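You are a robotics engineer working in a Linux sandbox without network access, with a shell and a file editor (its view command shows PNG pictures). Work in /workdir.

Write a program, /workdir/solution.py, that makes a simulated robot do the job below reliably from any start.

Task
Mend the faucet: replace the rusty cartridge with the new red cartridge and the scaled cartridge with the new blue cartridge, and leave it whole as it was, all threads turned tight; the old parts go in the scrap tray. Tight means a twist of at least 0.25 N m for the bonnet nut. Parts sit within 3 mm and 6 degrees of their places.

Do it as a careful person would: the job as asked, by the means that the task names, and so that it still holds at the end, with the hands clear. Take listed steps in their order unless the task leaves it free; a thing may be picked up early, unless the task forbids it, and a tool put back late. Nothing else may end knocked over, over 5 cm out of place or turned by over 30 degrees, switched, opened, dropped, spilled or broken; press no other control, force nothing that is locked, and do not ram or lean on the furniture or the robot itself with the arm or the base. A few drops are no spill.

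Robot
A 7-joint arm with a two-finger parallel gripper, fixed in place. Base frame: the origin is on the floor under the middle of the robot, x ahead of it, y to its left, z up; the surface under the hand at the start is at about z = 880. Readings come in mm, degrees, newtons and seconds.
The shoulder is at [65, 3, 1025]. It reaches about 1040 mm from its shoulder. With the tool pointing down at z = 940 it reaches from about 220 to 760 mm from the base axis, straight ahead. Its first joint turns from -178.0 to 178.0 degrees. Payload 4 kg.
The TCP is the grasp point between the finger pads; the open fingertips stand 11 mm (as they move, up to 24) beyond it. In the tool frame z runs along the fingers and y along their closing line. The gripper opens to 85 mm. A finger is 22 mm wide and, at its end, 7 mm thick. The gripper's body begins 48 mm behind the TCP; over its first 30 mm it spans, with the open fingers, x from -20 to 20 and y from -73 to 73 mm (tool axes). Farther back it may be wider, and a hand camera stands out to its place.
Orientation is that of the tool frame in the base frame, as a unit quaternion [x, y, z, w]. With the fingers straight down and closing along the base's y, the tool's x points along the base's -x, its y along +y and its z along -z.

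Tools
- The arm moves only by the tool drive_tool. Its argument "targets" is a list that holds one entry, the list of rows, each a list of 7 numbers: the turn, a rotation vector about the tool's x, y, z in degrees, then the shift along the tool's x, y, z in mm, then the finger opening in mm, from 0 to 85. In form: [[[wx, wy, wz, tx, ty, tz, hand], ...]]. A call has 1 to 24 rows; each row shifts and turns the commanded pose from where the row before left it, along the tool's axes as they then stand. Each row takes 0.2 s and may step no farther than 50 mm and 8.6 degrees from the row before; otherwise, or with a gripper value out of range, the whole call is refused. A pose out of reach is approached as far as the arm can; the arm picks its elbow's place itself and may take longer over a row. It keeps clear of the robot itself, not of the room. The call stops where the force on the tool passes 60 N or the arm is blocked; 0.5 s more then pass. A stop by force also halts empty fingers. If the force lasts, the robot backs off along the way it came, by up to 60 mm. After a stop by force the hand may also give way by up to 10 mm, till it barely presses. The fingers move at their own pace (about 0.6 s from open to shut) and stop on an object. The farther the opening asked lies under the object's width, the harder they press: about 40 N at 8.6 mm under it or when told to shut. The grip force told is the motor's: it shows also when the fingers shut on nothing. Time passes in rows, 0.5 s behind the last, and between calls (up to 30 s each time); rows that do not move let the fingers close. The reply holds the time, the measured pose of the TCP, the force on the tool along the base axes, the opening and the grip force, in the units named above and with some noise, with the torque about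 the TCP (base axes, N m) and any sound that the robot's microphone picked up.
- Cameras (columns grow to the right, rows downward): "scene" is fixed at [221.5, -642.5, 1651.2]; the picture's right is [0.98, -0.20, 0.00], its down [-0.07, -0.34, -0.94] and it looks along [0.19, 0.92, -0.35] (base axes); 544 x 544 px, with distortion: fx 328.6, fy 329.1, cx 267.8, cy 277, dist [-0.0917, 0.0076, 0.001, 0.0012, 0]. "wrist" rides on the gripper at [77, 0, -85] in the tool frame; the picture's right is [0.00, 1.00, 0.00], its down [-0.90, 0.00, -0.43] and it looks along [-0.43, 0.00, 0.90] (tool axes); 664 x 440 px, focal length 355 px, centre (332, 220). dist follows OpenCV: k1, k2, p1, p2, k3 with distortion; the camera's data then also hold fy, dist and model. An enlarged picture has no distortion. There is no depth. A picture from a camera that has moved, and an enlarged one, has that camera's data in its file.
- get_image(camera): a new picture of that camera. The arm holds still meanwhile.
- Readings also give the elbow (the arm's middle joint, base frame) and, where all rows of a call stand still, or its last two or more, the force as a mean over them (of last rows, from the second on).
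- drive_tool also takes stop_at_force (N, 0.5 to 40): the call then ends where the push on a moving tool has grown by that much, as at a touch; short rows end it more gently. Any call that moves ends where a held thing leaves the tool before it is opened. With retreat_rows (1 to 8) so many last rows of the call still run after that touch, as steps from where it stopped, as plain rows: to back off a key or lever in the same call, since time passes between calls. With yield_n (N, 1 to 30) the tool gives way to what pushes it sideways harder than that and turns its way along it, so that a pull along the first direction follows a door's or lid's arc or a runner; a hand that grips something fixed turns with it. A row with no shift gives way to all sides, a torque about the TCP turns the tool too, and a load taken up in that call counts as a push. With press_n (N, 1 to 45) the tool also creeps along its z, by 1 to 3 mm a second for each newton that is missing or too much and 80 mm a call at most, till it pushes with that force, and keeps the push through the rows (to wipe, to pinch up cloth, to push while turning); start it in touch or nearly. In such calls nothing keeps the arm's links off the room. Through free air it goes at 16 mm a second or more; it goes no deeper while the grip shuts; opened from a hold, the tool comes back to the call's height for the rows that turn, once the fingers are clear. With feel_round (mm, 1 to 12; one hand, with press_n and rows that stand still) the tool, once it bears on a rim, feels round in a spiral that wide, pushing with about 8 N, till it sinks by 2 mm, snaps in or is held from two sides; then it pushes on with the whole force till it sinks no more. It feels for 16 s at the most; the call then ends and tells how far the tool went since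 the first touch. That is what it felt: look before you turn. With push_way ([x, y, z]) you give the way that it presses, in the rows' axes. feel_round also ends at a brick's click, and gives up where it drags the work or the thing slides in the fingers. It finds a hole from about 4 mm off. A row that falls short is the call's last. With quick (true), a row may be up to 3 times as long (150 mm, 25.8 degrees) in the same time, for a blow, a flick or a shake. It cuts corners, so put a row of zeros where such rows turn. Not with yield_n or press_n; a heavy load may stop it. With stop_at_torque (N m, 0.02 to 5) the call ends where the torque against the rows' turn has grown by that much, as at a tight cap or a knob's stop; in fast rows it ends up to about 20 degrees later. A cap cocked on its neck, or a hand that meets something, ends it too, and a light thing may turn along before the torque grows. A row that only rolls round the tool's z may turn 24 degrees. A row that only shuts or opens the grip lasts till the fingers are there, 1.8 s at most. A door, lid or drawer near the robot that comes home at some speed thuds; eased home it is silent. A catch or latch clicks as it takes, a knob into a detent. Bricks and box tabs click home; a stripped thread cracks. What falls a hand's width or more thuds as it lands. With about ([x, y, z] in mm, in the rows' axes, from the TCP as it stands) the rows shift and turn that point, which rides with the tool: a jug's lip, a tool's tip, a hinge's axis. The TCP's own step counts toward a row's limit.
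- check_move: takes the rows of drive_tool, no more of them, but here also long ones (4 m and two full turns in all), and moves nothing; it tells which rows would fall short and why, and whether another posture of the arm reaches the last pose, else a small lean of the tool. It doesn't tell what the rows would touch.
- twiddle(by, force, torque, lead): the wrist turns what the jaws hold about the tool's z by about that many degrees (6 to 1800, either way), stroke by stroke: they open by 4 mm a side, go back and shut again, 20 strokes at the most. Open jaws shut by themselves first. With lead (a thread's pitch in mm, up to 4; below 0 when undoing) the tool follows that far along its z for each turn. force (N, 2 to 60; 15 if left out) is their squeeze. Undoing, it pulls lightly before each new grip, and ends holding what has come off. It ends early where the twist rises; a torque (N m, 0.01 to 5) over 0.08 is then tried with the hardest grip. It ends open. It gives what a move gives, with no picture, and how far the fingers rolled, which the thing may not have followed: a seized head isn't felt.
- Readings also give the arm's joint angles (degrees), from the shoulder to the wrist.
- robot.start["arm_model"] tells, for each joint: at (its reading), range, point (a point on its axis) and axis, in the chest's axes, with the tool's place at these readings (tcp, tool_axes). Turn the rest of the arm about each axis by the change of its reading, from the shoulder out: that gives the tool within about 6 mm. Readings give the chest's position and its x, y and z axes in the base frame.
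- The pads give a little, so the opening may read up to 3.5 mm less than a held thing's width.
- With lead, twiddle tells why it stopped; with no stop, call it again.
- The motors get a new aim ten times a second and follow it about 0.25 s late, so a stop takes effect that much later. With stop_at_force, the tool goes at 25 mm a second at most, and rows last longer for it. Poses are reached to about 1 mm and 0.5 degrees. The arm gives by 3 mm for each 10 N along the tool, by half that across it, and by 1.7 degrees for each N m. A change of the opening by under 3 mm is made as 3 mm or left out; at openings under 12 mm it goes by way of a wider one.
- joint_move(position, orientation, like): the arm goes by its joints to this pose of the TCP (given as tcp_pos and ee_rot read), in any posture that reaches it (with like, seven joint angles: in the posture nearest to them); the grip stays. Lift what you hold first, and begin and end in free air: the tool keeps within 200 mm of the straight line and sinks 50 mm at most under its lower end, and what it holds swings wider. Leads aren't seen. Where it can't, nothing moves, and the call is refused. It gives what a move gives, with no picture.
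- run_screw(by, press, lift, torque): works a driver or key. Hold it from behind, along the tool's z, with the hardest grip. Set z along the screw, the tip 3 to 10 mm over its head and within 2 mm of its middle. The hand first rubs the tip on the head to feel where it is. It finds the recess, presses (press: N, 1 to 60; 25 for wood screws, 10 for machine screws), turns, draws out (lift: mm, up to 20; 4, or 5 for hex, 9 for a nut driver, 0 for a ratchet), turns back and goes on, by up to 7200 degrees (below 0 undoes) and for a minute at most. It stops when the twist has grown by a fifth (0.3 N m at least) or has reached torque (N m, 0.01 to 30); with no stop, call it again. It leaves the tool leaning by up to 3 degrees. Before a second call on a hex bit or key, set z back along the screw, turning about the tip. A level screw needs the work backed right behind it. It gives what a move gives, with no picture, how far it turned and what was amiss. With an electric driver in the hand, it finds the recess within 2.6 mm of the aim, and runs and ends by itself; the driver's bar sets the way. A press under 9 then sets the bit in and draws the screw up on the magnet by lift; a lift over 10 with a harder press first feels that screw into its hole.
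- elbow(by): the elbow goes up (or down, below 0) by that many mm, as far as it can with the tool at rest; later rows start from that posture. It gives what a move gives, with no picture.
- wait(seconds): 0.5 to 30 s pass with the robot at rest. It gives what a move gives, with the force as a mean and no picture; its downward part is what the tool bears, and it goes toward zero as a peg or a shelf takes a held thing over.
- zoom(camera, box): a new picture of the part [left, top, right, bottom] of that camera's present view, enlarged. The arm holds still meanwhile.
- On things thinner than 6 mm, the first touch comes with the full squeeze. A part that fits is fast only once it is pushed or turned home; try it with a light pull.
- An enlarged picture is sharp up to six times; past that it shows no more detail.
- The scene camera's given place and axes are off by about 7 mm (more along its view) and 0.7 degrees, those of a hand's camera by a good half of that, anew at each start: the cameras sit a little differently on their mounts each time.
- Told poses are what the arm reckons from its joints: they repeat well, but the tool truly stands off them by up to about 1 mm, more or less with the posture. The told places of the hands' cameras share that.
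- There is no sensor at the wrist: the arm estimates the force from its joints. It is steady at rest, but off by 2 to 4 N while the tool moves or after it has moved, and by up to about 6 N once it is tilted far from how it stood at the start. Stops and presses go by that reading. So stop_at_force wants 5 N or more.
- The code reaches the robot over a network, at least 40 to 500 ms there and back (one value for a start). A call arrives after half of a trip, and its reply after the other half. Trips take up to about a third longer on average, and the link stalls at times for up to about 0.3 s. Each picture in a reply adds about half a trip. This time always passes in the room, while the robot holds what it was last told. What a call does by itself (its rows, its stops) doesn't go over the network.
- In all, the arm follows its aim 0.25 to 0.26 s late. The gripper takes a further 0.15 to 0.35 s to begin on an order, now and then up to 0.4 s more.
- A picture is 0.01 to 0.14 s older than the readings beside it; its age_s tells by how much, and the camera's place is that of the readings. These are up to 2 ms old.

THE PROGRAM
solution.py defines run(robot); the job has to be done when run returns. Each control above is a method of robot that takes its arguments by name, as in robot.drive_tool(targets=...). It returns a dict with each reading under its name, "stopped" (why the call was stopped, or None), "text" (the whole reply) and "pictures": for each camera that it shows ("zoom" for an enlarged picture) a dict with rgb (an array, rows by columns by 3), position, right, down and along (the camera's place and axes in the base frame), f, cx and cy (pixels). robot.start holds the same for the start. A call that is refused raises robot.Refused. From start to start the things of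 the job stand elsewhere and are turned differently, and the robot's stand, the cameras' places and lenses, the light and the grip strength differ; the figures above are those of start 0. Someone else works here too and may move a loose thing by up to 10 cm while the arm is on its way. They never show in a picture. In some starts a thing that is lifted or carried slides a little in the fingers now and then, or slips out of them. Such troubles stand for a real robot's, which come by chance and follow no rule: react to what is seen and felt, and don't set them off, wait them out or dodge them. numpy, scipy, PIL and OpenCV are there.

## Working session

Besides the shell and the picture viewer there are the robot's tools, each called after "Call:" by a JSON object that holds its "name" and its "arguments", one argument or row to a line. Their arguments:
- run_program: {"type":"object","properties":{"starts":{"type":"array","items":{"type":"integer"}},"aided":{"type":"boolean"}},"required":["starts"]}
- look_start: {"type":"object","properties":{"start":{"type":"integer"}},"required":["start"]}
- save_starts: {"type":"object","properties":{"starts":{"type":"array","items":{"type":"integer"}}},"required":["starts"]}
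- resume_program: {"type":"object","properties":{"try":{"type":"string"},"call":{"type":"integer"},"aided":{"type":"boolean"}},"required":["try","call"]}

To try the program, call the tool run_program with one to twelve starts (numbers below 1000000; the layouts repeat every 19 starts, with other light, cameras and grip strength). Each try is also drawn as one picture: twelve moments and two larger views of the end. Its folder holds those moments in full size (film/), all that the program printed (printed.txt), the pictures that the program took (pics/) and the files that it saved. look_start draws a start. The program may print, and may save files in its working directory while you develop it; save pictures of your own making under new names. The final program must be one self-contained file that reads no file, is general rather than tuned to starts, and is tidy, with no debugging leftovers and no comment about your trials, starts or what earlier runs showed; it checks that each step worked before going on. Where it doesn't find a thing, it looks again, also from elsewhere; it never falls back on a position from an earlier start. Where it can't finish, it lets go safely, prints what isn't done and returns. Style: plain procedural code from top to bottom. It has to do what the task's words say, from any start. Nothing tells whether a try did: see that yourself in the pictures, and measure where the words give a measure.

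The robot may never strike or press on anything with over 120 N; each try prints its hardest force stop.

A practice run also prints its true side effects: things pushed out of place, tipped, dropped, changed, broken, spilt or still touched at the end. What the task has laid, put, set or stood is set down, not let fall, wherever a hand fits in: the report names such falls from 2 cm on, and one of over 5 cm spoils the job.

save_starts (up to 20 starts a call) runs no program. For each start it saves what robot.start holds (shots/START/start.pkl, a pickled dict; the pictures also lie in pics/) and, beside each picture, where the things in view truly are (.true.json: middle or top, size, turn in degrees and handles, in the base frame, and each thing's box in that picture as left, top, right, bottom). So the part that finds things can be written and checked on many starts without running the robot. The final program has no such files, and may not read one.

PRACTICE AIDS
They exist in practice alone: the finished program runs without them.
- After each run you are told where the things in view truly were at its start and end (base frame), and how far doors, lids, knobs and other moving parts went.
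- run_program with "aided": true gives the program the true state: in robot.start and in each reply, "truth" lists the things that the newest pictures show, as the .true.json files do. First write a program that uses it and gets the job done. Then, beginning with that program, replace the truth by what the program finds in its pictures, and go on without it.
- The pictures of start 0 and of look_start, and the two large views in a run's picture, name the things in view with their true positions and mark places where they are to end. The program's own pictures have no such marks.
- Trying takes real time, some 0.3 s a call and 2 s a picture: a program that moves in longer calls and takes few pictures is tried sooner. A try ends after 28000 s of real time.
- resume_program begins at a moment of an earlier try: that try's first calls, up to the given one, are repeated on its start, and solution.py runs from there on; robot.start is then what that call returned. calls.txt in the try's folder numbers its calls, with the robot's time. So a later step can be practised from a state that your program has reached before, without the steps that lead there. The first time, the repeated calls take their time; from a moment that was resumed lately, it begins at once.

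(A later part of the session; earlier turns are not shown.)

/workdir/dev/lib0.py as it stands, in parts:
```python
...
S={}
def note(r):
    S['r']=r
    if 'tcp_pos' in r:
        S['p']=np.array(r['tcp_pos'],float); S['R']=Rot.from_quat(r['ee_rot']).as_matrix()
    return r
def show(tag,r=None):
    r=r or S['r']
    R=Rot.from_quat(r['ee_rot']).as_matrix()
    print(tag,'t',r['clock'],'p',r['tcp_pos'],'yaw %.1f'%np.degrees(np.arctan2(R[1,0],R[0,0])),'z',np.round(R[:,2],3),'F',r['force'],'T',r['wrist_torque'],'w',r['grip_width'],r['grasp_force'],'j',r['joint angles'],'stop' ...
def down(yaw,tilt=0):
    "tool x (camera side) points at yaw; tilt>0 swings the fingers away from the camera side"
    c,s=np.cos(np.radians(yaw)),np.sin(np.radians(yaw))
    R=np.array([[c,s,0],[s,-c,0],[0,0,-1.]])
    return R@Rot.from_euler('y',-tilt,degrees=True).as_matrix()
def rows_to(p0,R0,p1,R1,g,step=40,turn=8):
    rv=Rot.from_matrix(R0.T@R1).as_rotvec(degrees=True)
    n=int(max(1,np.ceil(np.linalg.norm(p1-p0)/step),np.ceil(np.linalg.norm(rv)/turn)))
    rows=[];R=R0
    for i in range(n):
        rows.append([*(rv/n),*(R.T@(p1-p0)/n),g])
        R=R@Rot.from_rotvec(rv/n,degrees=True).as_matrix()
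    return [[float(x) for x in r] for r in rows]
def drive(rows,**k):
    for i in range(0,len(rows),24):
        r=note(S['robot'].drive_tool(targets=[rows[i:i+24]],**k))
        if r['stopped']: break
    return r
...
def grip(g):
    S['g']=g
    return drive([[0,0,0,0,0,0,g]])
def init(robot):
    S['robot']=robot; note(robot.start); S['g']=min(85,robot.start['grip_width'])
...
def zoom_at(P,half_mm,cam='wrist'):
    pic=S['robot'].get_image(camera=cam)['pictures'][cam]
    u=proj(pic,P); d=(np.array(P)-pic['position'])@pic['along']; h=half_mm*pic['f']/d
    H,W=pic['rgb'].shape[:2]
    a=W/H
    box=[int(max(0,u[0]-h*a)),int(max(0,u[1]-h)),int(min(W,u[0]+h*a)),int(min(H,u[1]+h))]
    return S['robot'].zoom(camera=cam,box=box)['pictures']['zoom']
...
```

Call:
{"name": "run_program", "arguments": {
  "starts": [0],
  "aided": true
}}

```text
start 0: the program ran to its end; ended at 30 s after 35 calls; force stops 0; side effects: none; picture: runs/003_start0/film.png
truly, at the start (base frame, mm): red cartridge middle [368.0, 52.0, 915.0], turned 35.0 degrees; blue cartridge middle [291.0, 80.0, 915.0], turned 96.0 degrees; bonnet nut middle [532.0, 175.0, 970.0], turned -180.0 degrees; hot lever handle middle [553.0, 175.0, 1009.0], turned -180.0 degrees; bonnet nut middle [328.0, 175.0, 970.0], turned -180.0 degrees; cold lever handle middle [307.0, 175.0, 1009.0], turned -180.0 degrees; faucet scrap top [717.0, 168.0, 884.0], turned -172.0 degrees; faucet stand middle [430.0, 190.0, 985.0], turned -180.0 degrees; copper pipe piece middle [377.0, -100.0, 887.0], turned 94.0 degrees; copper pipe piece middle [308.0, -120.0, 887.0], turned 83.0 degrees; tool battery middle [545.0, -125.0, 910.0], turned -17.0 degrees
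truly, at the end (base frame, mm): bonnet nut middle [532.0, 175.0, 970.0], turned -180.0 degrees; hot lever handle middle [553.0, 175.0, 1009.0], turned -180.0 degrees; bonnet nut middle [328.0, 175.0, 970.0], turned -180.0 degrees; cold lever handle middle [307.0, 175.0, 1009.0], turned -180.0 degrees; rusty cartridge middle [532.0, 175.0, 979.0], turned -180.0 degrees; scaled cartridge middle [328.0, 175.0, 979.0], turned -180.0 degrees; faucet scrap top [717.0, 168.0, 884.0], turned -172.0 degrees; faucet stand middle [430.0, 190.0, 985.0], turned -180.0 degrees; copper pipe piece middle [377.0, -100.0, 887.0], turned 94.0 degrees; tool battery middle [545.0, -125.0, 910.0], turned -17.0 degrees; scrap tray middle [717.0, 168.0, 895.0], turned -172.0 degrees; copper pipe piece middle [308.0, -120.0, 887.0], turned 83.0 degrees; copper coupling middle [746.0, -25.0, 896.0], turned 25.0 degrees; tool battery middle [670.0, -150.0, 910.0], turned 9.0 degrees
-1.   ] F [0.0, 0.0, 0.1] T [-0.01, -0.01, 0.0] w 85.2 0.1 j [118.8, -23.0, 73.1, 84.8, 22.4, 101.4, 137.5] stop None
view t 4.9 p [313.4, 21.0, 988.1] yaw -149.9 z [ 0.489  0.29  -0.823] F [1.4, -0.3, 0.0] T [0.04, 0.23, 0.06] w 85.2 0.0 j [90.8, -62.0, 33.3, 144.6, 53.2, 67.1, 133.5] stop None
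[314.12778496  20.89686214 988.14874751] dict_keys([])
clock: 4.9
tcp_pos: [313.4, 21.0, 988.1]
ee_rot: [-0.249, 0.922, 0.08, 0.287]
force: [1.4, -0.3, 0.0]
wrist_torque: [0.04, 0.23, 0.06]
grip_width: 85.2
grasp_force: 0.0
joint angles: [90.8, -62.0, 33.3, 144.6, 53.2, 67.1, 133.5]
elbow: [71.9, -369.9, 1226.2]
joints allow a turn about the tool's z of: [360.0, -60.0]
chest position: [-0.0, -0.1, 1024.8]
chest axes: [[1.0, 0.0, 0.0], [0.0, 1.0, 0.0], [0.0, 0.0, 1.0]]
view t 9.8 p [349.8, -7.1, 1126.7] yaw -108.1 z [ 0.21   0.569 -0.795] F [2.0, -1.2, 0.1] T [-0.03, 0.2, 0.18] w 85.2 0.1 j [118.2, -78.2, 21.8, 106.0, 45.5, 107.8, 175.4] stop stopped in row 2: the arm was blocked; the commanded pose is now the measured one
[368.         -16.34489547 982.44876027] dict_keys([])
view t 13.2 p [356.6, -5.8, 1124.9] yaw -100.2 z [ 0.133  0.588 -0.798] F [1.2, 1.5, 0.1] T [-0.25, 0.1, 0.05] w 85.2 0.0 j [128.5, -81.6, 15.8, 102.3, 47.3, 117.5, 175.3] stop None
[420.35522739   8.068748   982.44876027] dict_keys([])
view t 16.6 p [289.4, 13.8, 1120.5] yaw -89.2 z [ 0.014  0.62  -0.785] F [-0.5, -0.6, -0.1] T [0.06, 0.0, -0.07] w 85.2 0.1 j [129.0, -81.9, 12.3, 107.6, 36.4, 113.8, 173.7] stop stopped in row 2: the arm was blocked (forearm on something outside); the commanded pose is now the measured one
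[291.          11.65510453 982.44876027] dict_keys([])
view t 20.5 p [326.4, 105.1, 1096.3] yaw -88.4 z [ 0.015  0.689 -0.724] F [1.7, 0.5, 0.5] T [-0.15, 0.17, 0.07] w 85.2 0.0 j [138.3, -85.5, 19.2, 114.5, 47.7, 103.1, 171.9] stop stopped in row 3: the arm was blocked (forearm on something outside); the commanded pose is now the measured one
[ 328.          101.03663069 1046.23544725] dict_keys([])
view t 25.0 p [322.7, 167.6, 1080.2] yaw -119.7 z [ 0.002  0.004 -1.   ] F [1.8, 0.9, 2.0] T [-0.13, 0.31, 0.05] w 85.2 0.1 j [150.6, -46.4, 60.5, 101.5, 40.3, 102.0, 150.5] stop None
[ 323.5         167.20577137 1080.6       ] dict_keys([])
view t 29.5 p [460.3, 117.9, 1126.5] yaw -102.7 z [ 0.059  0.595 -0.801] F [1.8, -0.8, 1.9] T [-0.1, 0.31, 0.09] w 85.2 0.1 j [150.7, -81.5, 24.2, 91.3, 65.7, 117.2, 175.6] stop None
[ 532.           91.52687664 1032.46153892] dict_keys([])
```

View /workdir/runs/003_start0/film.png

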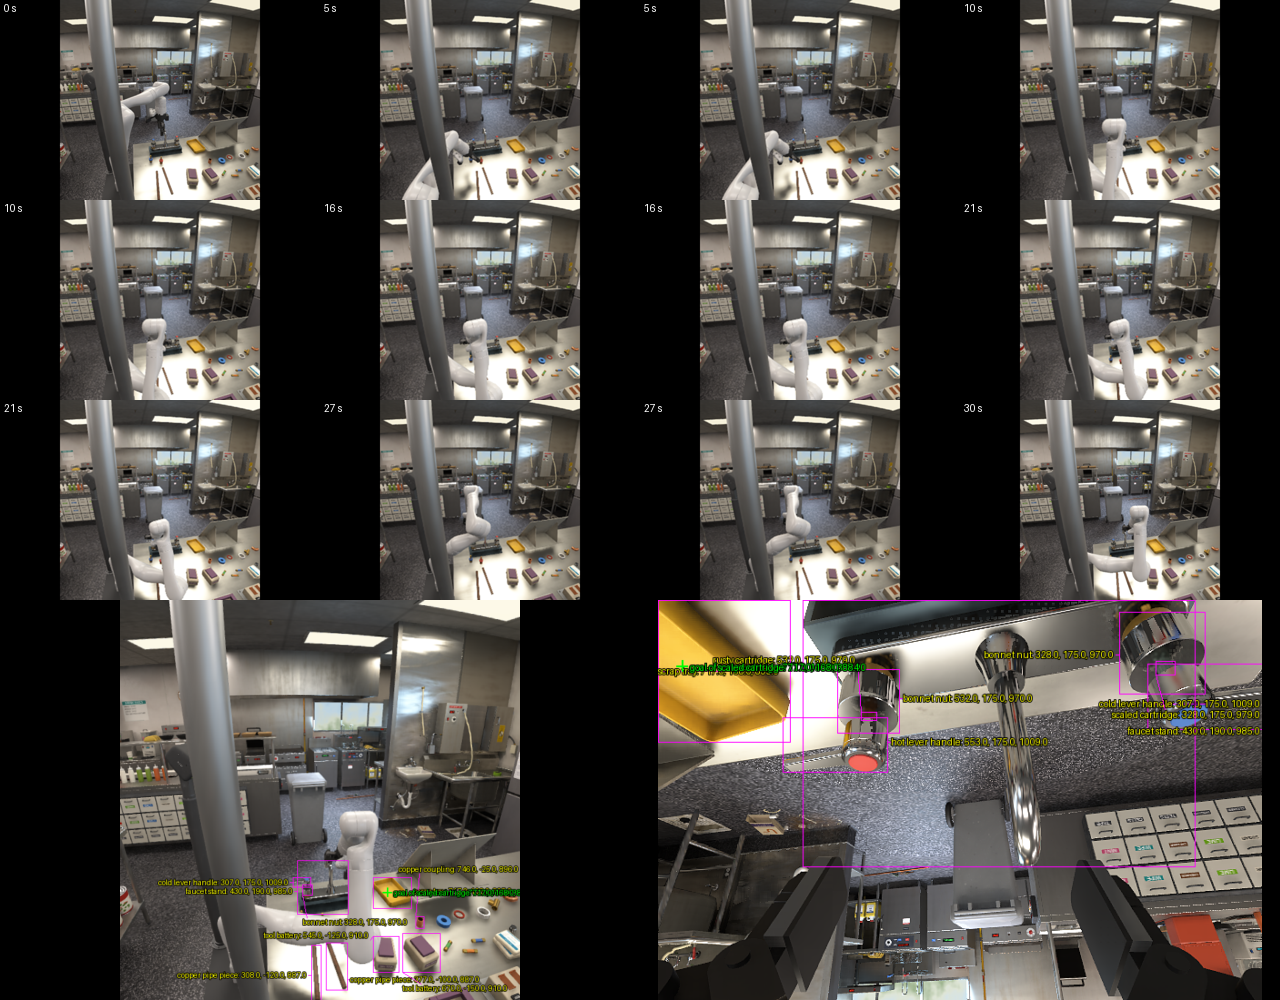

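```bash
cd /workdir; cat > dev/mont.py <<'E'
import sys,glob
from PIL import Image, ImageDraw
out=sys.argv[1]; cols=int(sys.argv[2]); fs=sys.argv[3:]
ims=[Image.open(f).convert('RGB') for f in fs]
w=max(i.width for i in ims); h=max(i.height for i in ims)
W=Image.new('RGB',(w*cols,h*((len(ims)+cols-1)//cols)))
for i,(im,f) in enumerate(zip(ims,fs)):
    ImageDraw.Draw(im).text((3,3),f.replace('runs/','').replace('pics/',''),fill=(0,255,0))
    W.paste(im,(w*(i%cols),h*(i//cols)))
if W.width>2000: W=W.resize((2000,W.height*2000//W.width),Image.LANCZOS)
W.save(out)
E
python3 dev/mont.py v/z.png 3 runs/003_start0/pics/*zoom.png
```

```text
(no output)
```

View /workdir/v/z.png

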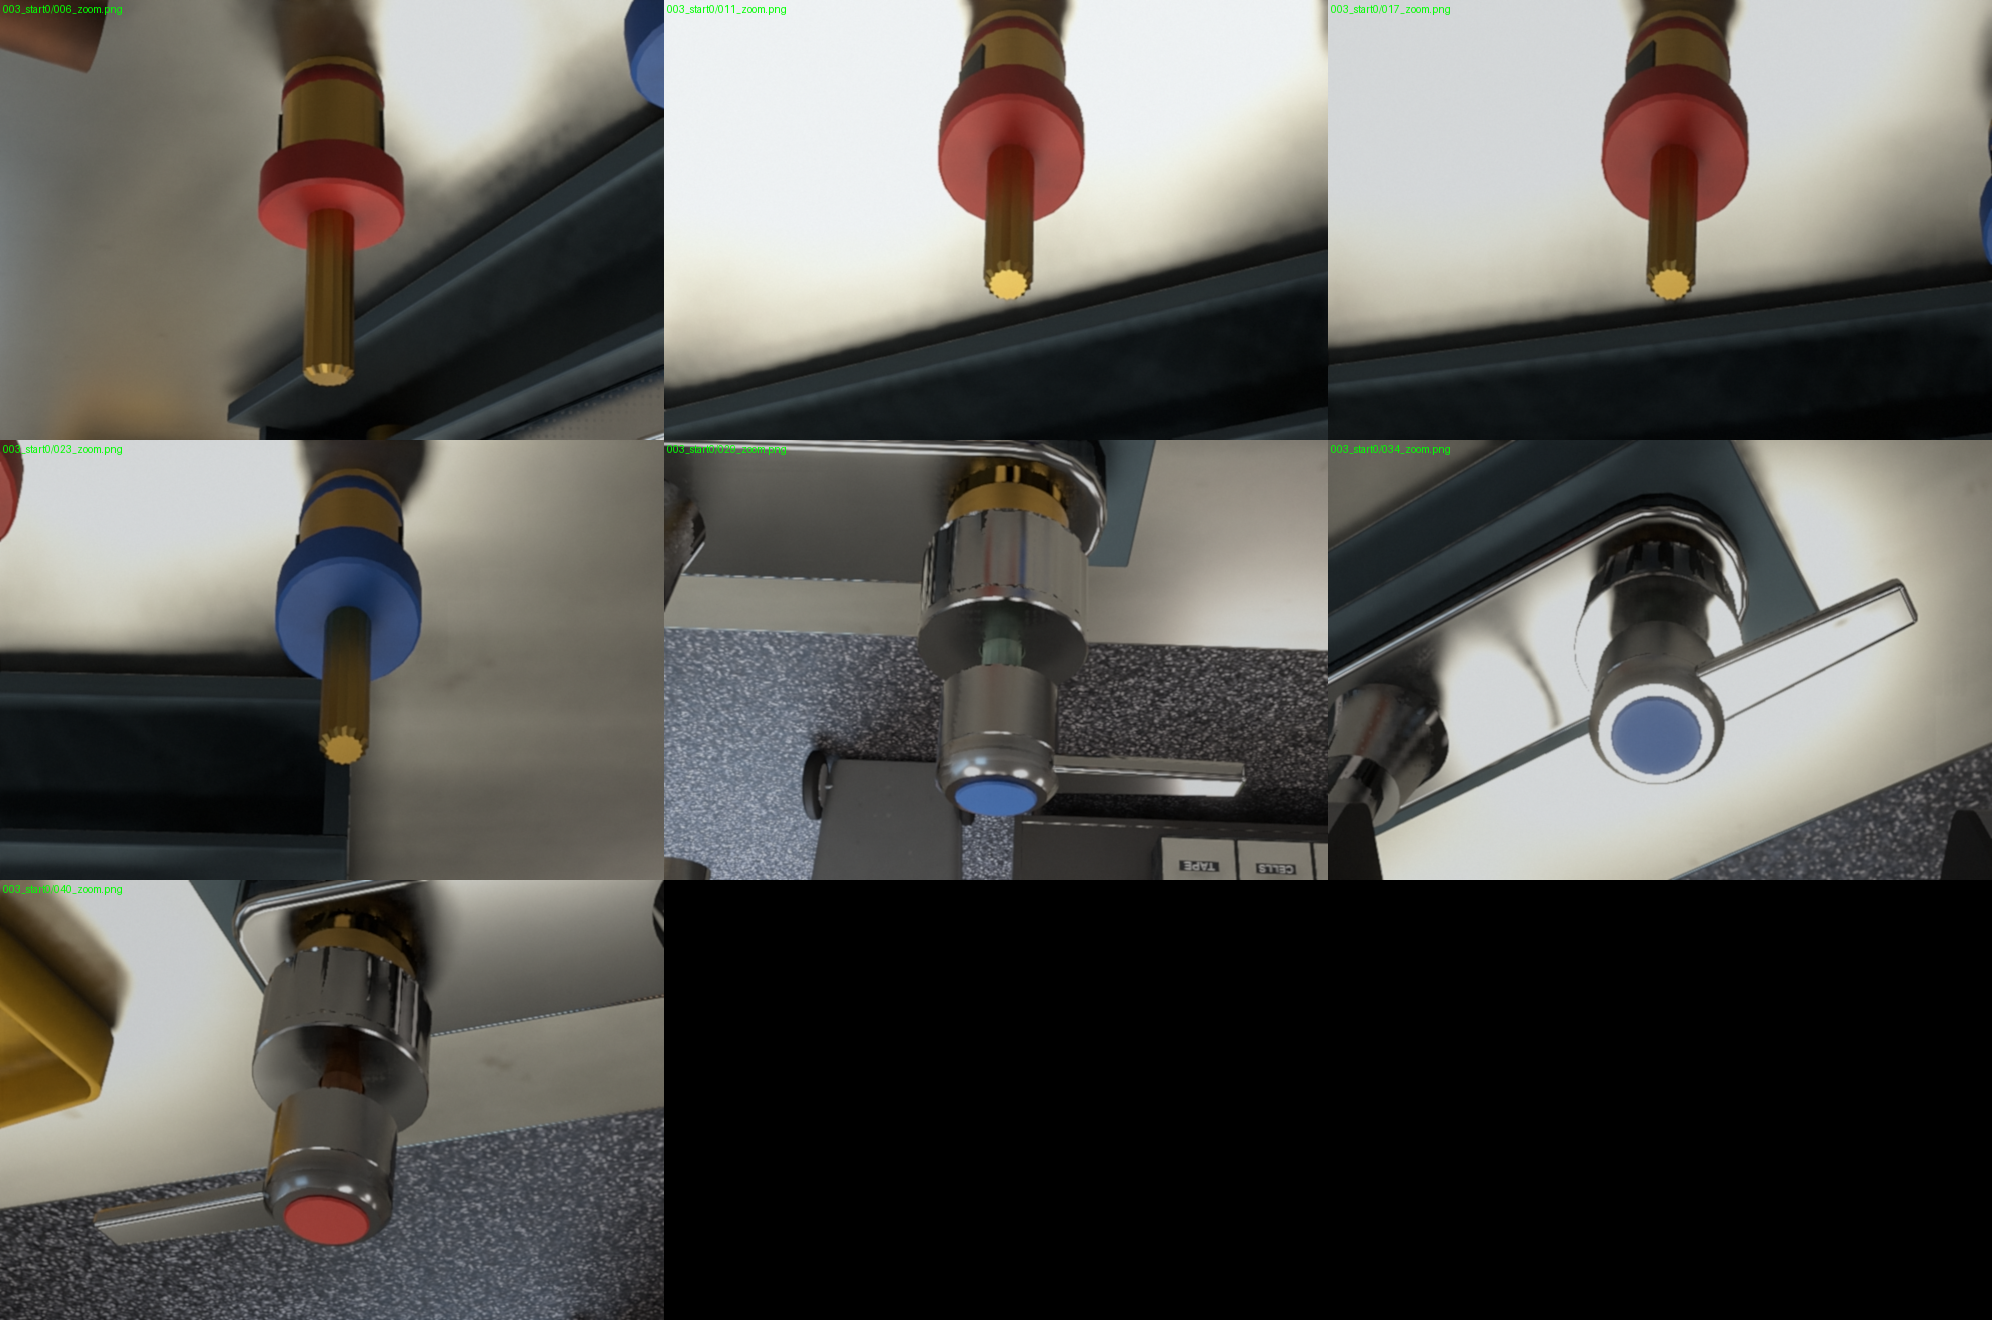

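```bash
cd /workdir; cat >> dev/lib0.py <<'E'
def wrap(a): return (a+180)%360-180
def yaw_of(R): return np.degrees(np.arctan2(R[1,0],R[0,0]))
def azim(p): return np.degrees(np.arctan2(p[1],p[0]-60))
def go(p,yaw,g=None,**k):
    "vertical tool, turning the way that keeps the last joint in range"
    if g is not None: S['g']=g
    p=np.array(p,float); p0=S['p'];R0=S['R']
    y0=azim(p0)+wrap(yaw_of(R0)-azim(p0)); y1=azim(p)+wrap(yaw-azim(p))
    n=int(max(1,np.ceil(np.linalg.norm(p-p0)/40),np.ceil(abs(y1-y0)/8)))
    rows=[];R=R0;q=p0
    for i in range(1,n+1):
        Rn=down(y0+(y1-y0)*i/n); qn=p0+(p-p0)*i/n
        rows+=rows_to(q,R,qn,Rn,S['g'],49,8.5); R=Rn;q=qn
    return drive(rows,**k)
def tell(r,*names):
    for t in r.get('truth',[]):
        if any(n in t['name'] for n in names): print('     ',t['name'],t.get('centre'),t.get('yaw'),t.get('tilt'),t.get('foot_top_z'))
def snap(*names):
    r=S['robot'].get_image(camera='wrist'); tell(r,*names); return r
E
cat > dev/e2.py <<'E'
def run(robot):
    init(robot); show('start')
    V=np.array([532.,175.])
    r=note(robot.joint_move(position=[400,77,1170],orientation=list(Rot.from_matrix(down(120)).as_quat()),like=[10,10,0,75,0,95,110])); show('jm'); print(r['text'])
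    go([*V,1150],0,50); show('over'); snap('handle')
    go([*V,1021],0); show('down'); go([*V,1021],0); show('down'); snap('handle')
    grip(0); show('grip'); snap('handle')
    for i in range(8):
        drive([[0,0,0,0,0,-3,0]]); show('pull')
    go([*V,1060],0); show('up'); snap('handle','cartridge')
    zoom_at([*V,1050],40)
    go([*V,1130],0)
    P=np.array([480,20.])
    go([*P,1130],0); go([*P,920],0); show('low')
    drive([[0,0,0,0,0,2,0]]*12,stop_at_force=6); show('touch'); print(S['r']['text'])
    grip(50); show('open'); go([*P,1000],0); snap('handle'); zoom_at([*P,900],50)
    go([*P,1130],0); go([*V,1130],0,60); go([*V,1050],0); snap('nut','cartridge'); zoom_at([*V,990],40)
    go([*V,981],0); go([*V,981],0); show('at nut'); snap('nut')
    r=note(robot.twiddle(by=-180,force=40,lead=-2)); show('tw'); print(r['text']); snap('nut','cartridge')
    r=note(robot.twiddle(by=-180,force=40,lead=-2)); show('tw'); print(r['text']); snap('nut','cartridge')
E
cat dev/lib0.py dev/e2.py > solution.py
```

```text
(no output)
```

Call:
{"name": "run_program", "arguments": {
  "starts": [0],
  "aided": true
}}

```text
start 0: the program ran to its end; ended at 79 s after 42 calls; force stops 0; side effects: none; picture: runs/004_start0/film.png
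truly, at the start (base frame, mm): red cartridge middle [368.0, 52.0, 915.0], turned 35.0 degrees; blue cartridge middle [291.0, 80.0, 915.0], turned 96.0 degrees; bonnet nut middle [532.0, 175.0, 970.0], turned -180.0 degrees; hot lever handle middle [553.0, 175.0, 1009.0], turned -180.0 degrees; bonnet nut middle [328.0, 175.0, 970.0], turned -180.0 degrees; cold lever handle middle [307.0, 175.0, 1009.0], turned -180.0 degrees; faucet scrap top [717.0, 168.0, 884.0], turned -172.0 degrees; faucet stand middle [430.0, 190.0, 985.0], turned -180.0 degrees; copper pipe piece middle [377.0, -100.0, 887.0], turned 94.0 degrees; copper pipe piece middle [308.0, -120.0, 887.0], turned 83.0 degrees; tool battery middle [545.0, -125.0, 910.0], turned -17.0 degrees
truly, at the end (base frame, mm): red cartridge middle [368.0, 52.0, 915.0], turned 35.0 degrees; blue cartridge middle [291.0, 80.0, 915.0], turned 96.0 degrees; bonnet nut middle [532.0, 175.0, 971.0], turned 180.0 degrees; hot lever handle middle [502.0, 20.0, 894.0], turned -180.0 degrees; bonnet nut middle [328.0, 175.0, 970.0], turned 180.0 degrees; cold lever handle middle [307.0, 175.0, 1009.0], turned 180.0 degrees; rusty cartridge middle [532.0, 175.0, 979.0], turned 180.0 degrees; faucet scrap top [717.0, 168.0, 884.0], turned -172.0 degrees; faucet stand middle [430.0, 190.0, 985.0], turned 180.0 degrees; scrap tray middle [717.0, 168.0, 895.0], turned -172.0 degrees; copper coupling middle [746.0, -25.0, 896.0], turned 25.0 degrees; tool battery middle [545.0, -125.0, 910.0], turned -17.0 degrees; copper pipe piece middle [377.0, -100.0, 887.0], turned 94.0 degrees; tool battery middle [670.0, -150.0, 910.0], turned 9.0 degrees; copper pipe piece middle [308.0, -120.0, 887.0], turned 83.0 degrees; thread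 tape spool middle [847.0, -39.0, 888.0], turned 63.0 degrees
 -180.0 0 [995.0, 1024.0]
      red cartridge [368.0, 52.0, 915.0] 35.0 0 [880.0, 949.0]
      blue cartridge [291.0, 80.0, 915.0] 96.0 0 [880.0, 949.0]
      bonnet nut [532.0, 175.0, 970.0] -180.0 0 [957.0, 983.0]
      bonnet nut [328.0, 175.0, 970.0] -180.0 0 [957.0, 983.0]
      rusty cartridge [532.0, 175.0, 979.0] -180.0 0 [944.0, 1013.0]
at nut t 43.4 p [532.9, 175.1, 980.8] yaw 0.1 z [-0.004 -0.    -1.   ] F [-0.9, 2.6, -1.3] T [-0.36, -0.1, 0.0] w 60.4 0.0 j [27.1, 29.6, 11.5, 79.4, -6.0, 71.9, -15.1] stop None
      bonnet nut [532.0, 175.0, 970.0] -180.0 0 [957.0, 983.0]
      bonnet nut [328.0, 175.0, 970.0] -180.0 0 [957.0, 983.0]
tw t 55.9 p [529.7, 174.4, 981.7] yaw -179.8 z [-0.006  0.002 -1.   ] F [3.2, 2.7, -1.0] T [-0.34, 0.48, 0.04] w 64.0 0.1 j [0.9, 33.1, -32.8, 78.8, 17.8, 73.5, 145.6] stop None
clock: 55.9
tcp_pos: [529.7, 174.4, 981.7]
ee_rot: [-0.002, 1.0, 0.001, -0.003]
force: [3.2, 2.7, -1.0]
mean force: [3.23, 2.71, -0.95]
wrist_torque: [-0.34, 0.48, 0.04]
grip_width: 64.0
grasp_force: 0.1
joint angles: [0.9, 33.1, -32.8, 78.8, 17.8, 73.5, 145.6]
elbow: [286.9, -3.0, 1379.0]
chest position: [-0.0, -0.1, 1024.8]
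chest axes: [[1.0, 0.0, 0.0], [0.0, 1.0, 0.0], [0.0, 0.0, 1.0]]
fingers rolled: -180.0
strokes: 2
      red cartridge [368.0, 52.0, 915.0] 35.0 0 [880.0, 949.0]
      blue cartridge [291.0, 80.0, 915.0] 96.0 0 [880.0, 949.0]
      bonnet nut [532.0, 175.0, 971.0] 0.0 0 [958.0, 984.0]
      bonnet nut [328.0, 175.0, 970.0] 180.0 0 [957.0, 983.0]
      rusty cartridge [532.0, 175.0, 979.0] 180.0 0 [944.0, 1013.0]
tw t 78.3 p [530.8, 174.6, 982.5] yaw 179.8 z [-0.008 -0.008 -1.   ] F [2.3, 2.8, -2.1] T [-0.44, 0.44, -0.04] w 64.0 0.1 j [-3.0, 35.5, -41.4, 77.9, 23.5, 75.9, 140.7] stop None
clock: 78.3
tcp_pos: [530.8, 174.6, 982.5]
ee_rot: [0.002, 1.0, -0.004, -0.004]
force: [2.3, 2.8, -2.1]
mean force: [2.33, 2.9, -2.03]
wrist_torque: [-0.44, 0.44, -0.04]
grip_width: 64.0
grasp_force: 0.1
joint angles: [-3.0, 35.5, -41.4, 77.9, 23.5, 75.9, 140.7]
elbow: [300.1, -19.8, 1370.0]
chest position: [-0.0, -0.1, 1024.8]
chest axes: [[1.0, 0.0, 0.0], [0.0, 1.0, 0.0], [0.0, 0.0, 1.0]]
fingers rolled: -180.0
strokes: 2
      red cartridge [368.0, 52.0, 915.0] 35.0 0 [880.0, 949.0]
      blue cartridge [291.0, 80.0, 915.0] 96.0 0 [880.0, 949.0]
      bonnet nut [532.0, 175.0, 971.0] 180.0 0 [958.0, 984.0]
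      bonnet nut [328.0, 175.0, 970.0] 180.0 0 [957.0, 983.0]
      rusty cartridge [532.0, 175.0, 979.0] 180.0 0 [944.0, 1013.0]
```

```bash
cd /workdir; grep -v -e "red cart" -e "blue cart" -e "cold lever" -e "328.0" runs/004_start0/printed.txt | head -60; cat runs/004_start0/calls.txt | tr '\n' ';'; python3 dev/mont.py v/z.png 3 $(ls runs/004_start0/pics/*.png | grep -v scene | tail -n +2)
```

```text
start t 0.0 p [368.0, 77.4, 1169.0] yaw 179.9 z [-0.002  0.    -1.   ] F [0.0, 0.0, 0.1] T [-0.01, -0.01, 0.0] w 85.2 0.1 j [118.8, -23.0, 73.1, 84.8, 22.4, 101.4, 137.5] stop None
jm t 5.6 p [400.4, 77.4, 1170.0] yaw 120.0 z [ 0.001  0.002 -1.   ] F [-1.1, 1.6, -0.3] T [-0.21, -0.17, -0.05] w 85.2 0.0 j [11.9, 4.9, -0.7, 78.6, 0.0, 96.4, 107.4] stop None
clock: 5.6
tcp_pos: [400.4, 77.4, 1170.0]
ee_rot: [0.5, 0.866, 0.001, 0.0]
force: [-1.1, 1.6, -0.3]
wrist_torque: [-0.21, -0.17, -0.05]
grip_width: 85.2
grasp_force: 0.0
joint angles: [11.9, 4.9, -0.7, 78.6, 0.0, 96.4, 107.4]
elbow: [96.1, 2.0, 1444.0]
chest position: [-0.0, -0.1, 1024.8]
chest axes: [[1.0, 0.0, 0.0], [0.0, 1.0, 0.0], [0.0, 0.0, 1.0]]
over t 9.2 p [531.6, 174.6, 1150.0] yaw 0.2 z [-0.004 -0.004 -1.   ] F [0.3, 0.9, -1.5] T [-0.13, 0.11, -0.12] w 50.4 0.0 j [26.8, 27.7, 13.5, 51.2, -6.1, 101.9, -15.9] stop None
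      hot lever handle [553.0, 175.0, 1009.0] -180.0 0 [995.0, 1024.0]
down t 11.0 p [531.8, 175.2, 1021.3] yaw -0.2 z [ 0.002  0.002 -1.   ] F [3.4, 1.2, 0.5] T [-0.14, 0.49, -0.06] w 50.4 0.0 j [27.6, 27.7, 12.3, 74.9, -5.8, 77.9, -15.7] stop None
down t 11.8 p [532.0, 175.1, 1021.3] yaw -0.2 z [ 0.004  0.002 -1.   ] F [3.5, 1.2, 0.4] T [-0.13, 0.5, -0.05] w 50.4 0.1 j [27.6, 27.7, 12.3, 74.9, -5.8, 77.9, -15.7] stop None
      hot lever handle [553.0, 175.0, 1009.0] -180.0 0 [995.0, 1024.0]
grip t 13.9 p [532.0, 174.7, 1021.0] yaw -0.2 z [ 0.002 -0.    -1.   ] F [0.1, 1.1, 0.5] T [-0.26, 0.4, -0.03] w 28.3 40.2 j [27.6, 27.7, 12.3, 75.0, -5.8, 77.8, -15.7] stop None
      hot lever handle [553.0, 175.0, 1009.0] -180.0 0 [995.0, 1024.0]
pull t 15.0 p [532.0, 174.7, 1021.0] yaw -0.2 z [ 0.002 -0.    -1.   ] F [3.2, 1.8, -6.9] T [-0.21, 0.36, -0.03] w 28.3 40.2 j [27.6, 27.7, 12.3, 75.0, -5.8, 77.8, -15.7] stop None
pull t 15.8 p [532.0, 174.7, 1021.0] yaw -0.2 z [ 0.002 -0.    -1.   ] F [3.3, 1.9, -15.2] T [-0.2, 0.36, -0.02] w 28.3 39.6 j [27.6, 27.6, 12.2, 75.0, -5.8, 77.8, -15.7] stop None
pull t 16.7 p [532.4, 174.8, 1033.2] yaw -0.2 z [ 0.006  0.004 -1.   ] F [-2.7, 0.2, -2.9] T [-0.15, 0.26, 0.02] w 28.3 39.9 j [27.5, 27.2, 12.3, 73.5, -5.7, 79.5, -15.7] stop None
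pull t 17.6 p [532.2, 174.8, 1035.8] yaw -0.2 z [ 0.006  0.004 -1.   ] F [-2.4, -0.3, -3.8] T [-0.13, 0.23, -0.03] w 28.3 40.1 j [27.5, 27.2, 12.3, 73.0, -5.7, 80.0, -15.7] stop None
pull t 19.2 p [532.3, 174.9, 1034.6] yaw -0.2 z [ 0.002  0.002 -1.   ] F [0.0, 1.0, -2.1] T [-0.14, 0.01, -0.03] w 28.3 39.5 j [27.5, 27.4, 12.3, 72.9, -5.7, 80.2, -15.7] stop None
pull t 20.8 p [532.6, 174.9, 1038.3] yaw -0.2 z [ 0.002  0.002 -1.   ] F [1.6, 1.5, -2.0] T [-0.19, 0.2, 0.01] w 28.3 39.5 j [27.4, 27.3, 12.3, 72.4, -5.7, 80.8, -15.8] stop None
pull t 21.7 p [532.2, 174.6, 1041.5] yaw -0.2 z [ 0.002  0.002 -1.   ] F [1.8, 1.2, -2.1] T [-0.15, 0.25, -0.06] w 28.3 39.8 j [27.4, 27.2, 12.3, 72.0, -5.7, 81.3, -15.8] stop None
pull t 22.5 p [532.2, 175.0, 1045.3] yaw -0.2 z [ 0.002  0.002 -1.   ] F [1.2, 1.7, -1.9] T [-0.21, 0.15, -0.1] w 28.3 39.7 j [27.4, 27.0, 12.3, 71.5, -5.6, 81.9, -15.9] stop None
up t 23.4 p [532.2, 174.9, 1059.2] yaw 0.3 z [ 0.002  0.002 -1.   ] F [1.2, 1.7, -1.6] T [-0.27, 0.28, -0.1] w 28.3 39.8 j [27.3, 26.8, 12.2, 69.3, -5.5, 84.3, -15.5] stop None
      hot lever handle [554.0, 176.0, 1048.0] -180.0 0 [1034.0, 1062.0]
low t 28.8 p [480.5, 19.1, 919.0] yaw 0.1 z [ 0.002 -0.006 -1.   ] F [0.7, 2.1, 0.2] T [-0.33, 0.15, -0.02] w 28.3 39.6 j [13.6, 23.2, 15.0, 103.1, -6.8, 54.5, 4.3] stop None
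touch t 31.5 p [480.2, 19.5, 905.5] yaw 0.1 z [ 0.002 -0.006 -1.   ] F [1.7, 3.2, -0.1] T [-0.45, 0.37, 0.05] w 28.3 40.0 j [13.3, 24.4, 14.7, 104.2, -7.2, 52.3, 4.6] stop stopped in row 10: the force on the tool changed by as much as was asked; the commanded pose now lies on the row's line, as far along as the tool got
clock: 31.5
tcp_pos: [480.2, 19.5, 905.5]
ee_rot: [1.0, 0.001, 0.001, 0.003]
force: [1.7, 3.2, -0.1]
wrist_torque: [-0.45, 0.37, 0.05]
grip_width: 28.3
grasp_force: 40.0
joint angles: [13.3, 24.4, 14.7, 104.2, -7.2, 52.3, 4.6]
elbow: [232.1, 34.9, 1407.2]
joints allow a turn about the tool's z of: [240.0, -240.0]
chest position: [-0.0, -0.1, 1024.8]
chest axes: [[1.0, 0.0, 0.0], [0.0, 1.0, 0.0], [0.0, 0.0, 1.0]]
stopped in row 10: the force on the tool changed by as much as was asked; the commanded pose now lies on the row's line, as far along as the tool got
open t 32.8 p [480.2, 19.5, 905.5] yaw 0.1 z [ 0.002 -0.006 -1.   ] F [2.1, 3.0, -0.3] T [-0.46, 0.33, 0.05] w 50.4 0.1 j [13.3, 24.4, 14.7, 104.2, -7.2, 52.3, 4.6] stop None
      hot lever handle [502.0, 20.0, 894.0] -180.0 0 [880.0, 908.0]
      bonnet nut [532.0, 175.0, 970.0] -180.0 0 [957.0, 983.0]
      rusty cartridge [532.0, 175.0, 979.0] -180.0 0 [944.0, 1013.0]
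at nut t 43.4 p [532.9, 175.1, 980.8] yaw 0.1 z [-0.004 -0.    -1.   ] F [-0.9, 2.6, -1.3] T [-0.36, -0.1, 0.0] w 60.4 0.0 j [27.1, 29.6, 11.5, 79.4, -6.0, 71.9, -15.1] stop None
      bonnet nut [532.0, 175.0, 970.0] -180.0 0 [957.0, 983.0]
tw t 55.9 p [529.7, 174.4, 981.7] yaw -179.8 z [-0.006  0.002 -1.   ] F [3.2, 2.7, -1.0] T [-0.34, 0.48, 0.04] w 64.0 0.1 j [0.9, 33.1, -32.8, 78.8, 17.8, 73.5, 145.6] stop None
clock: 55.9
tcp_pos: [529.7, 174.4, 981.7]
ee_rot: [-0.002, 1.0, 0.001, -0.003]
force: [3.2, 2.7, -1.0]
mean force: [3.23, 2.71, -0.95]
wrist_torque: [-0.34, 0.48, 0.04]
grip_width: 64.0
grasp_force: 0.1
1 5.6 s joint_move;2 9.2 s drive_tool;3 9.4 s get_image;4 11.0 s drive_tool;5 11.8 s drive_tool;6 12.0 s get_image;7 13.9 s drive_tool;8 14.0 s get_image;9 15.0 s drive_tool;10 15.8 s drive_tool;11 16.7 s drive_tool;12 17.6 s drive_tool;13 19.2 s drive_tool;14 20.8 s drive_tool;15 21.7 s drive_tool;16 22.5 s drive_tool;17 23.4 s drive_tool;18 23.6 s get_image;19 23.8 s get_image;20 24.1 s zoom;21 25.2 s drive_tool;22 26.9 s drive_tool;23 28.8 s drive_tool;24 31.5 s drive_tool;25 32.8 s drive_tool;26 34.1 s drive_tool;27 34.2 s get_image;28 34.5 s get_image;29 34.7 s zoom;30 36.3 s drive_tool;31 38.7 s drive_tool;32 39.9 s drive_tool;33 40.1 s get_image;34 40.4 s get_image;35 40.6 s zoom;36 42.5 s drive_tool;37 43.4 s drive_tool;38 43.6 s get_image;39 55.9 s twiddle;40 56.0 s get_image;41 78.3 s twiddle;42 78.5 s get_image;
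```

View /workdir/v/z.png

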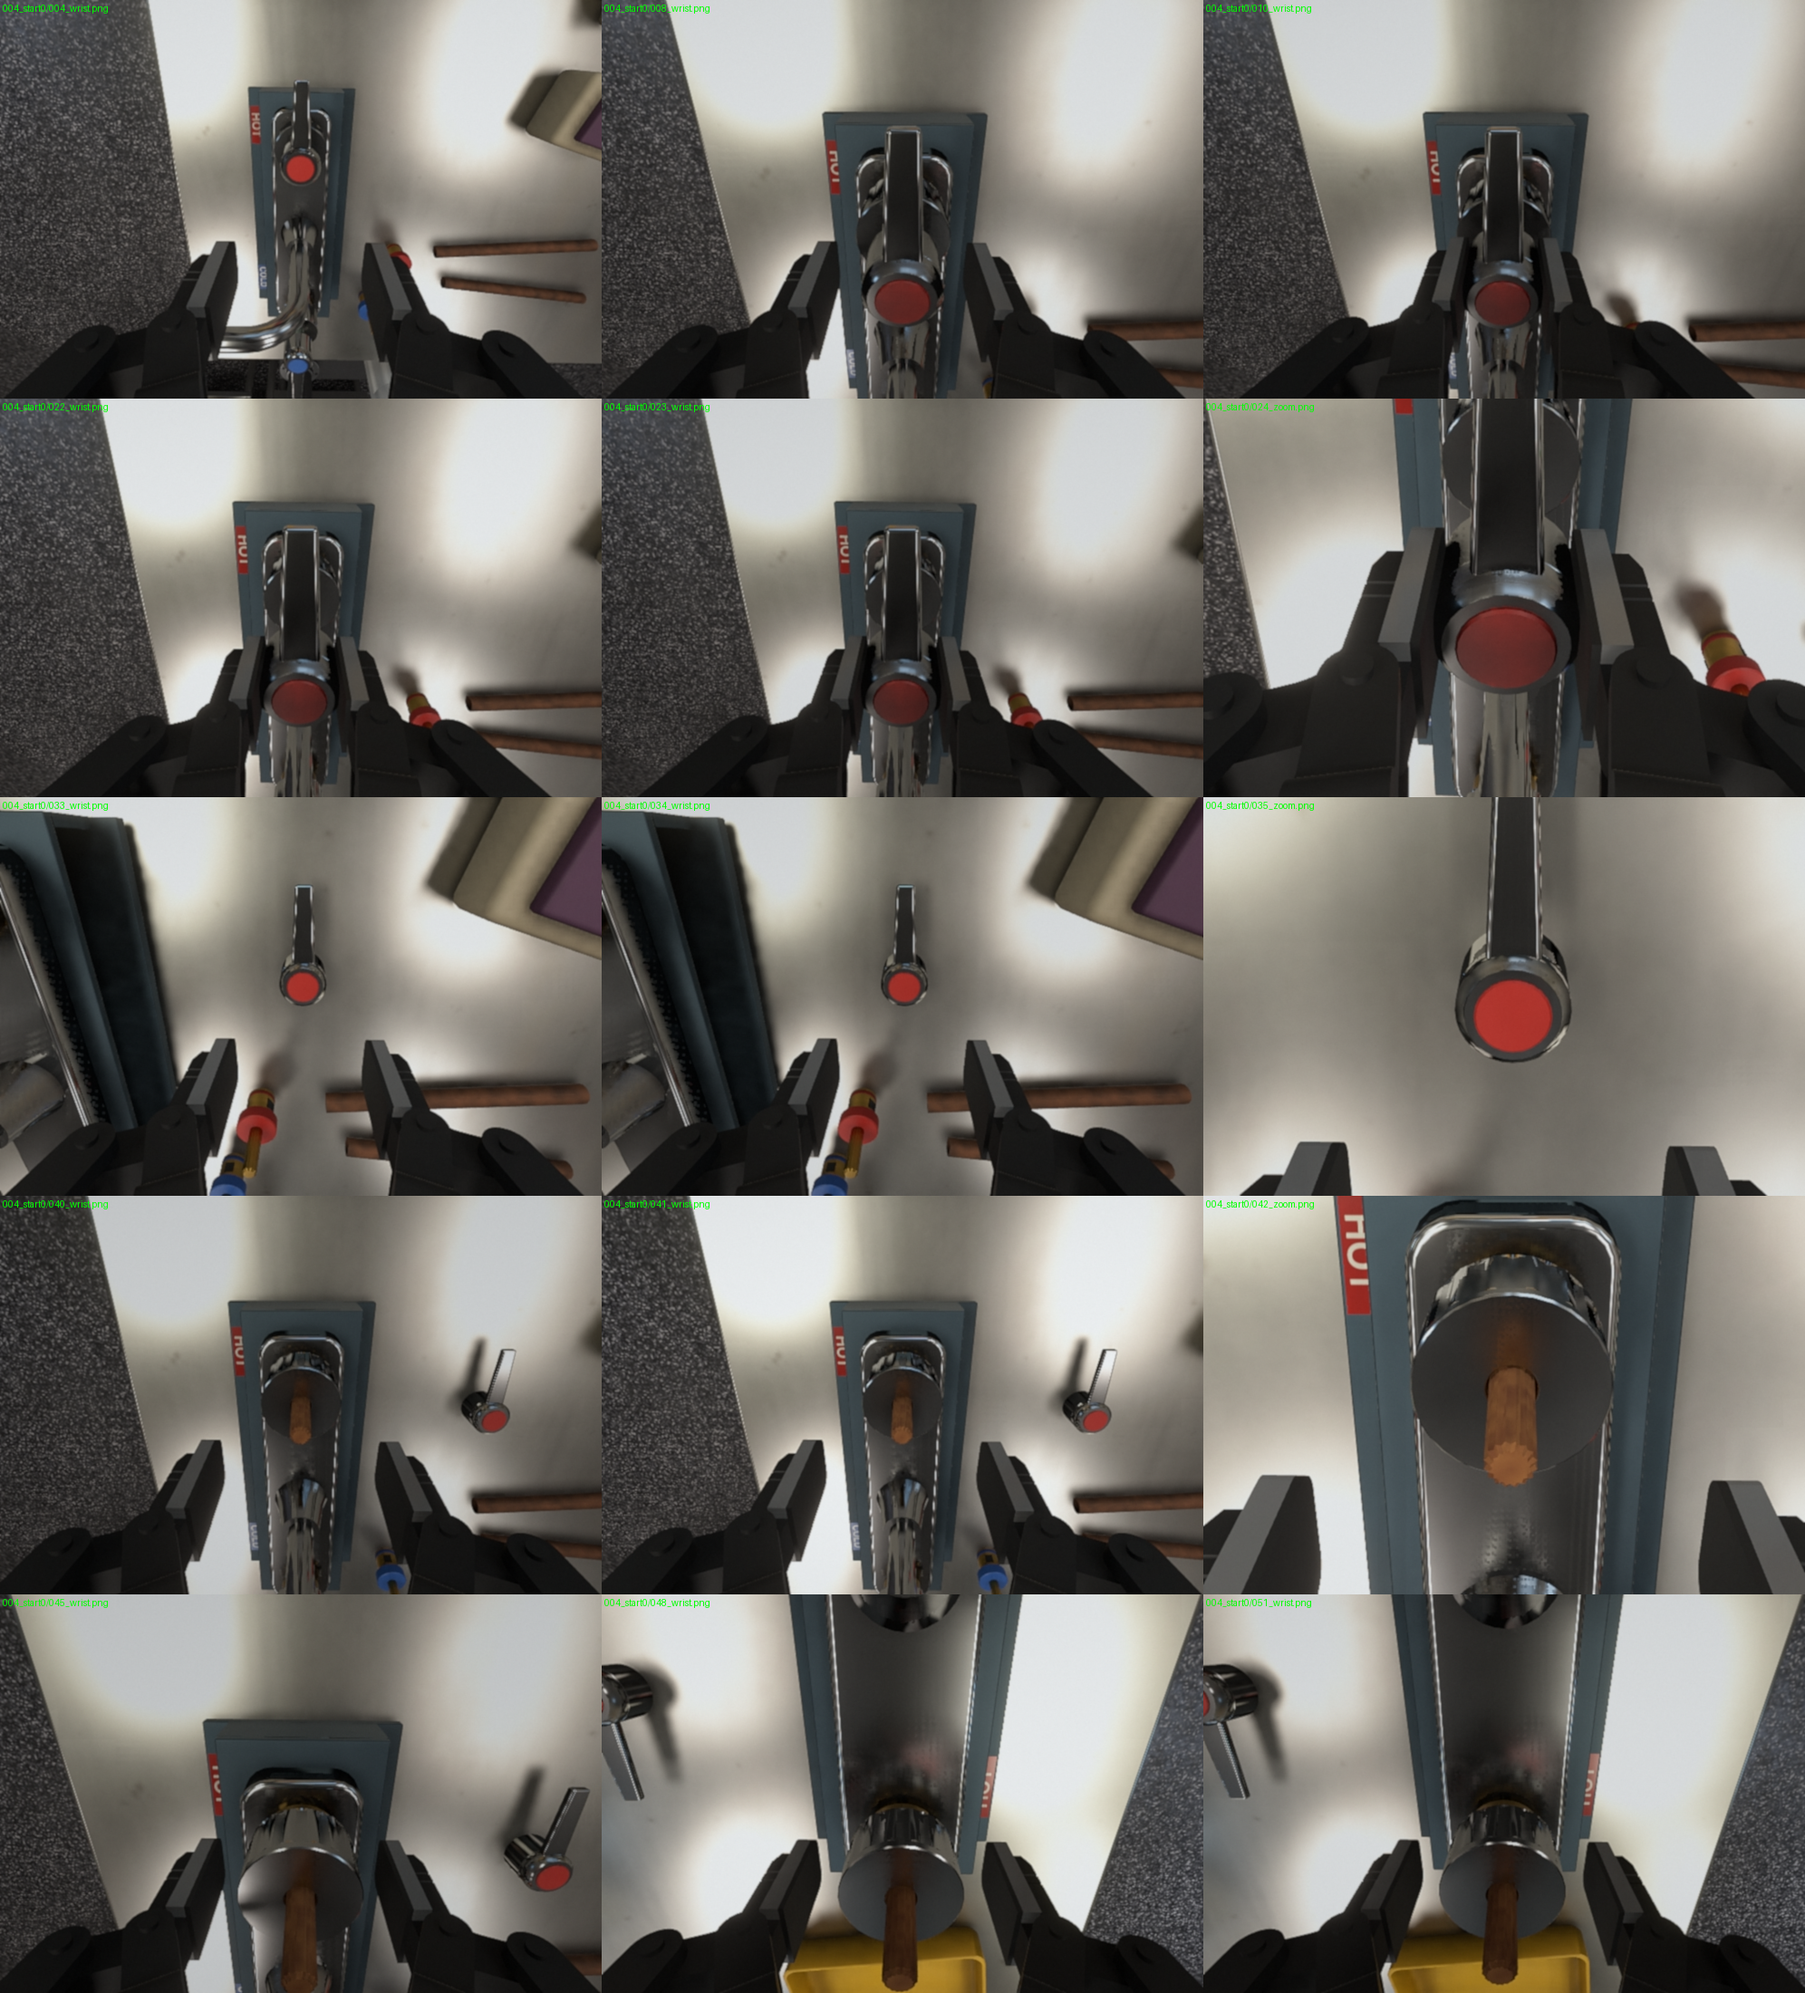

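```bash
cd /workdir; cat > dev/e3.py <<'E'
def run(robot):
    init(robot); show('start'); S['g']=60
    V=np.array([532.,175.])
    z=981
    go([*V,z],90,60)
    for k in range(30):
        go([*V,z],90,60); go([*V,z],0-60,60)
        r=note(robot.twiddle(by=-90,force=30,lead=-1.5)); show('tw'); print('   ',r['text'].split('chest axes')[1].split('\n')[1:])
        r=snap('nut')
        z=S['p'][2]
        if S['r']['grip_width']<45: break
    S['g']=0
    go([*V,1060],0); show('up'); snap('nut'); zoom_at([*V,1045],40)
    go([*V,1130],0)
    P=np.array([500,75.])
    go([*P,1130],0); go([*P,915],0); show('low')
    drive([[0,0,0,0,0,2,0]]*12,stop_at_force=6); show('touch')
    grip(60); show('open'); go([*P,1000],0); snap('nut'); zoom_at([*P,900],50)
    go([*P,1130],0); go([*V,1130],0,60); go([*V,1050],0); snap('nut','cartridge'); zoom_at([*V,980],40)
    go([*V,1030],-90); snap('nut','cartridge'); zoom_at([*V,980],40)
E
cat dev/lib0.py dev/e3.py > solution.py
```

```text
(no output)
```

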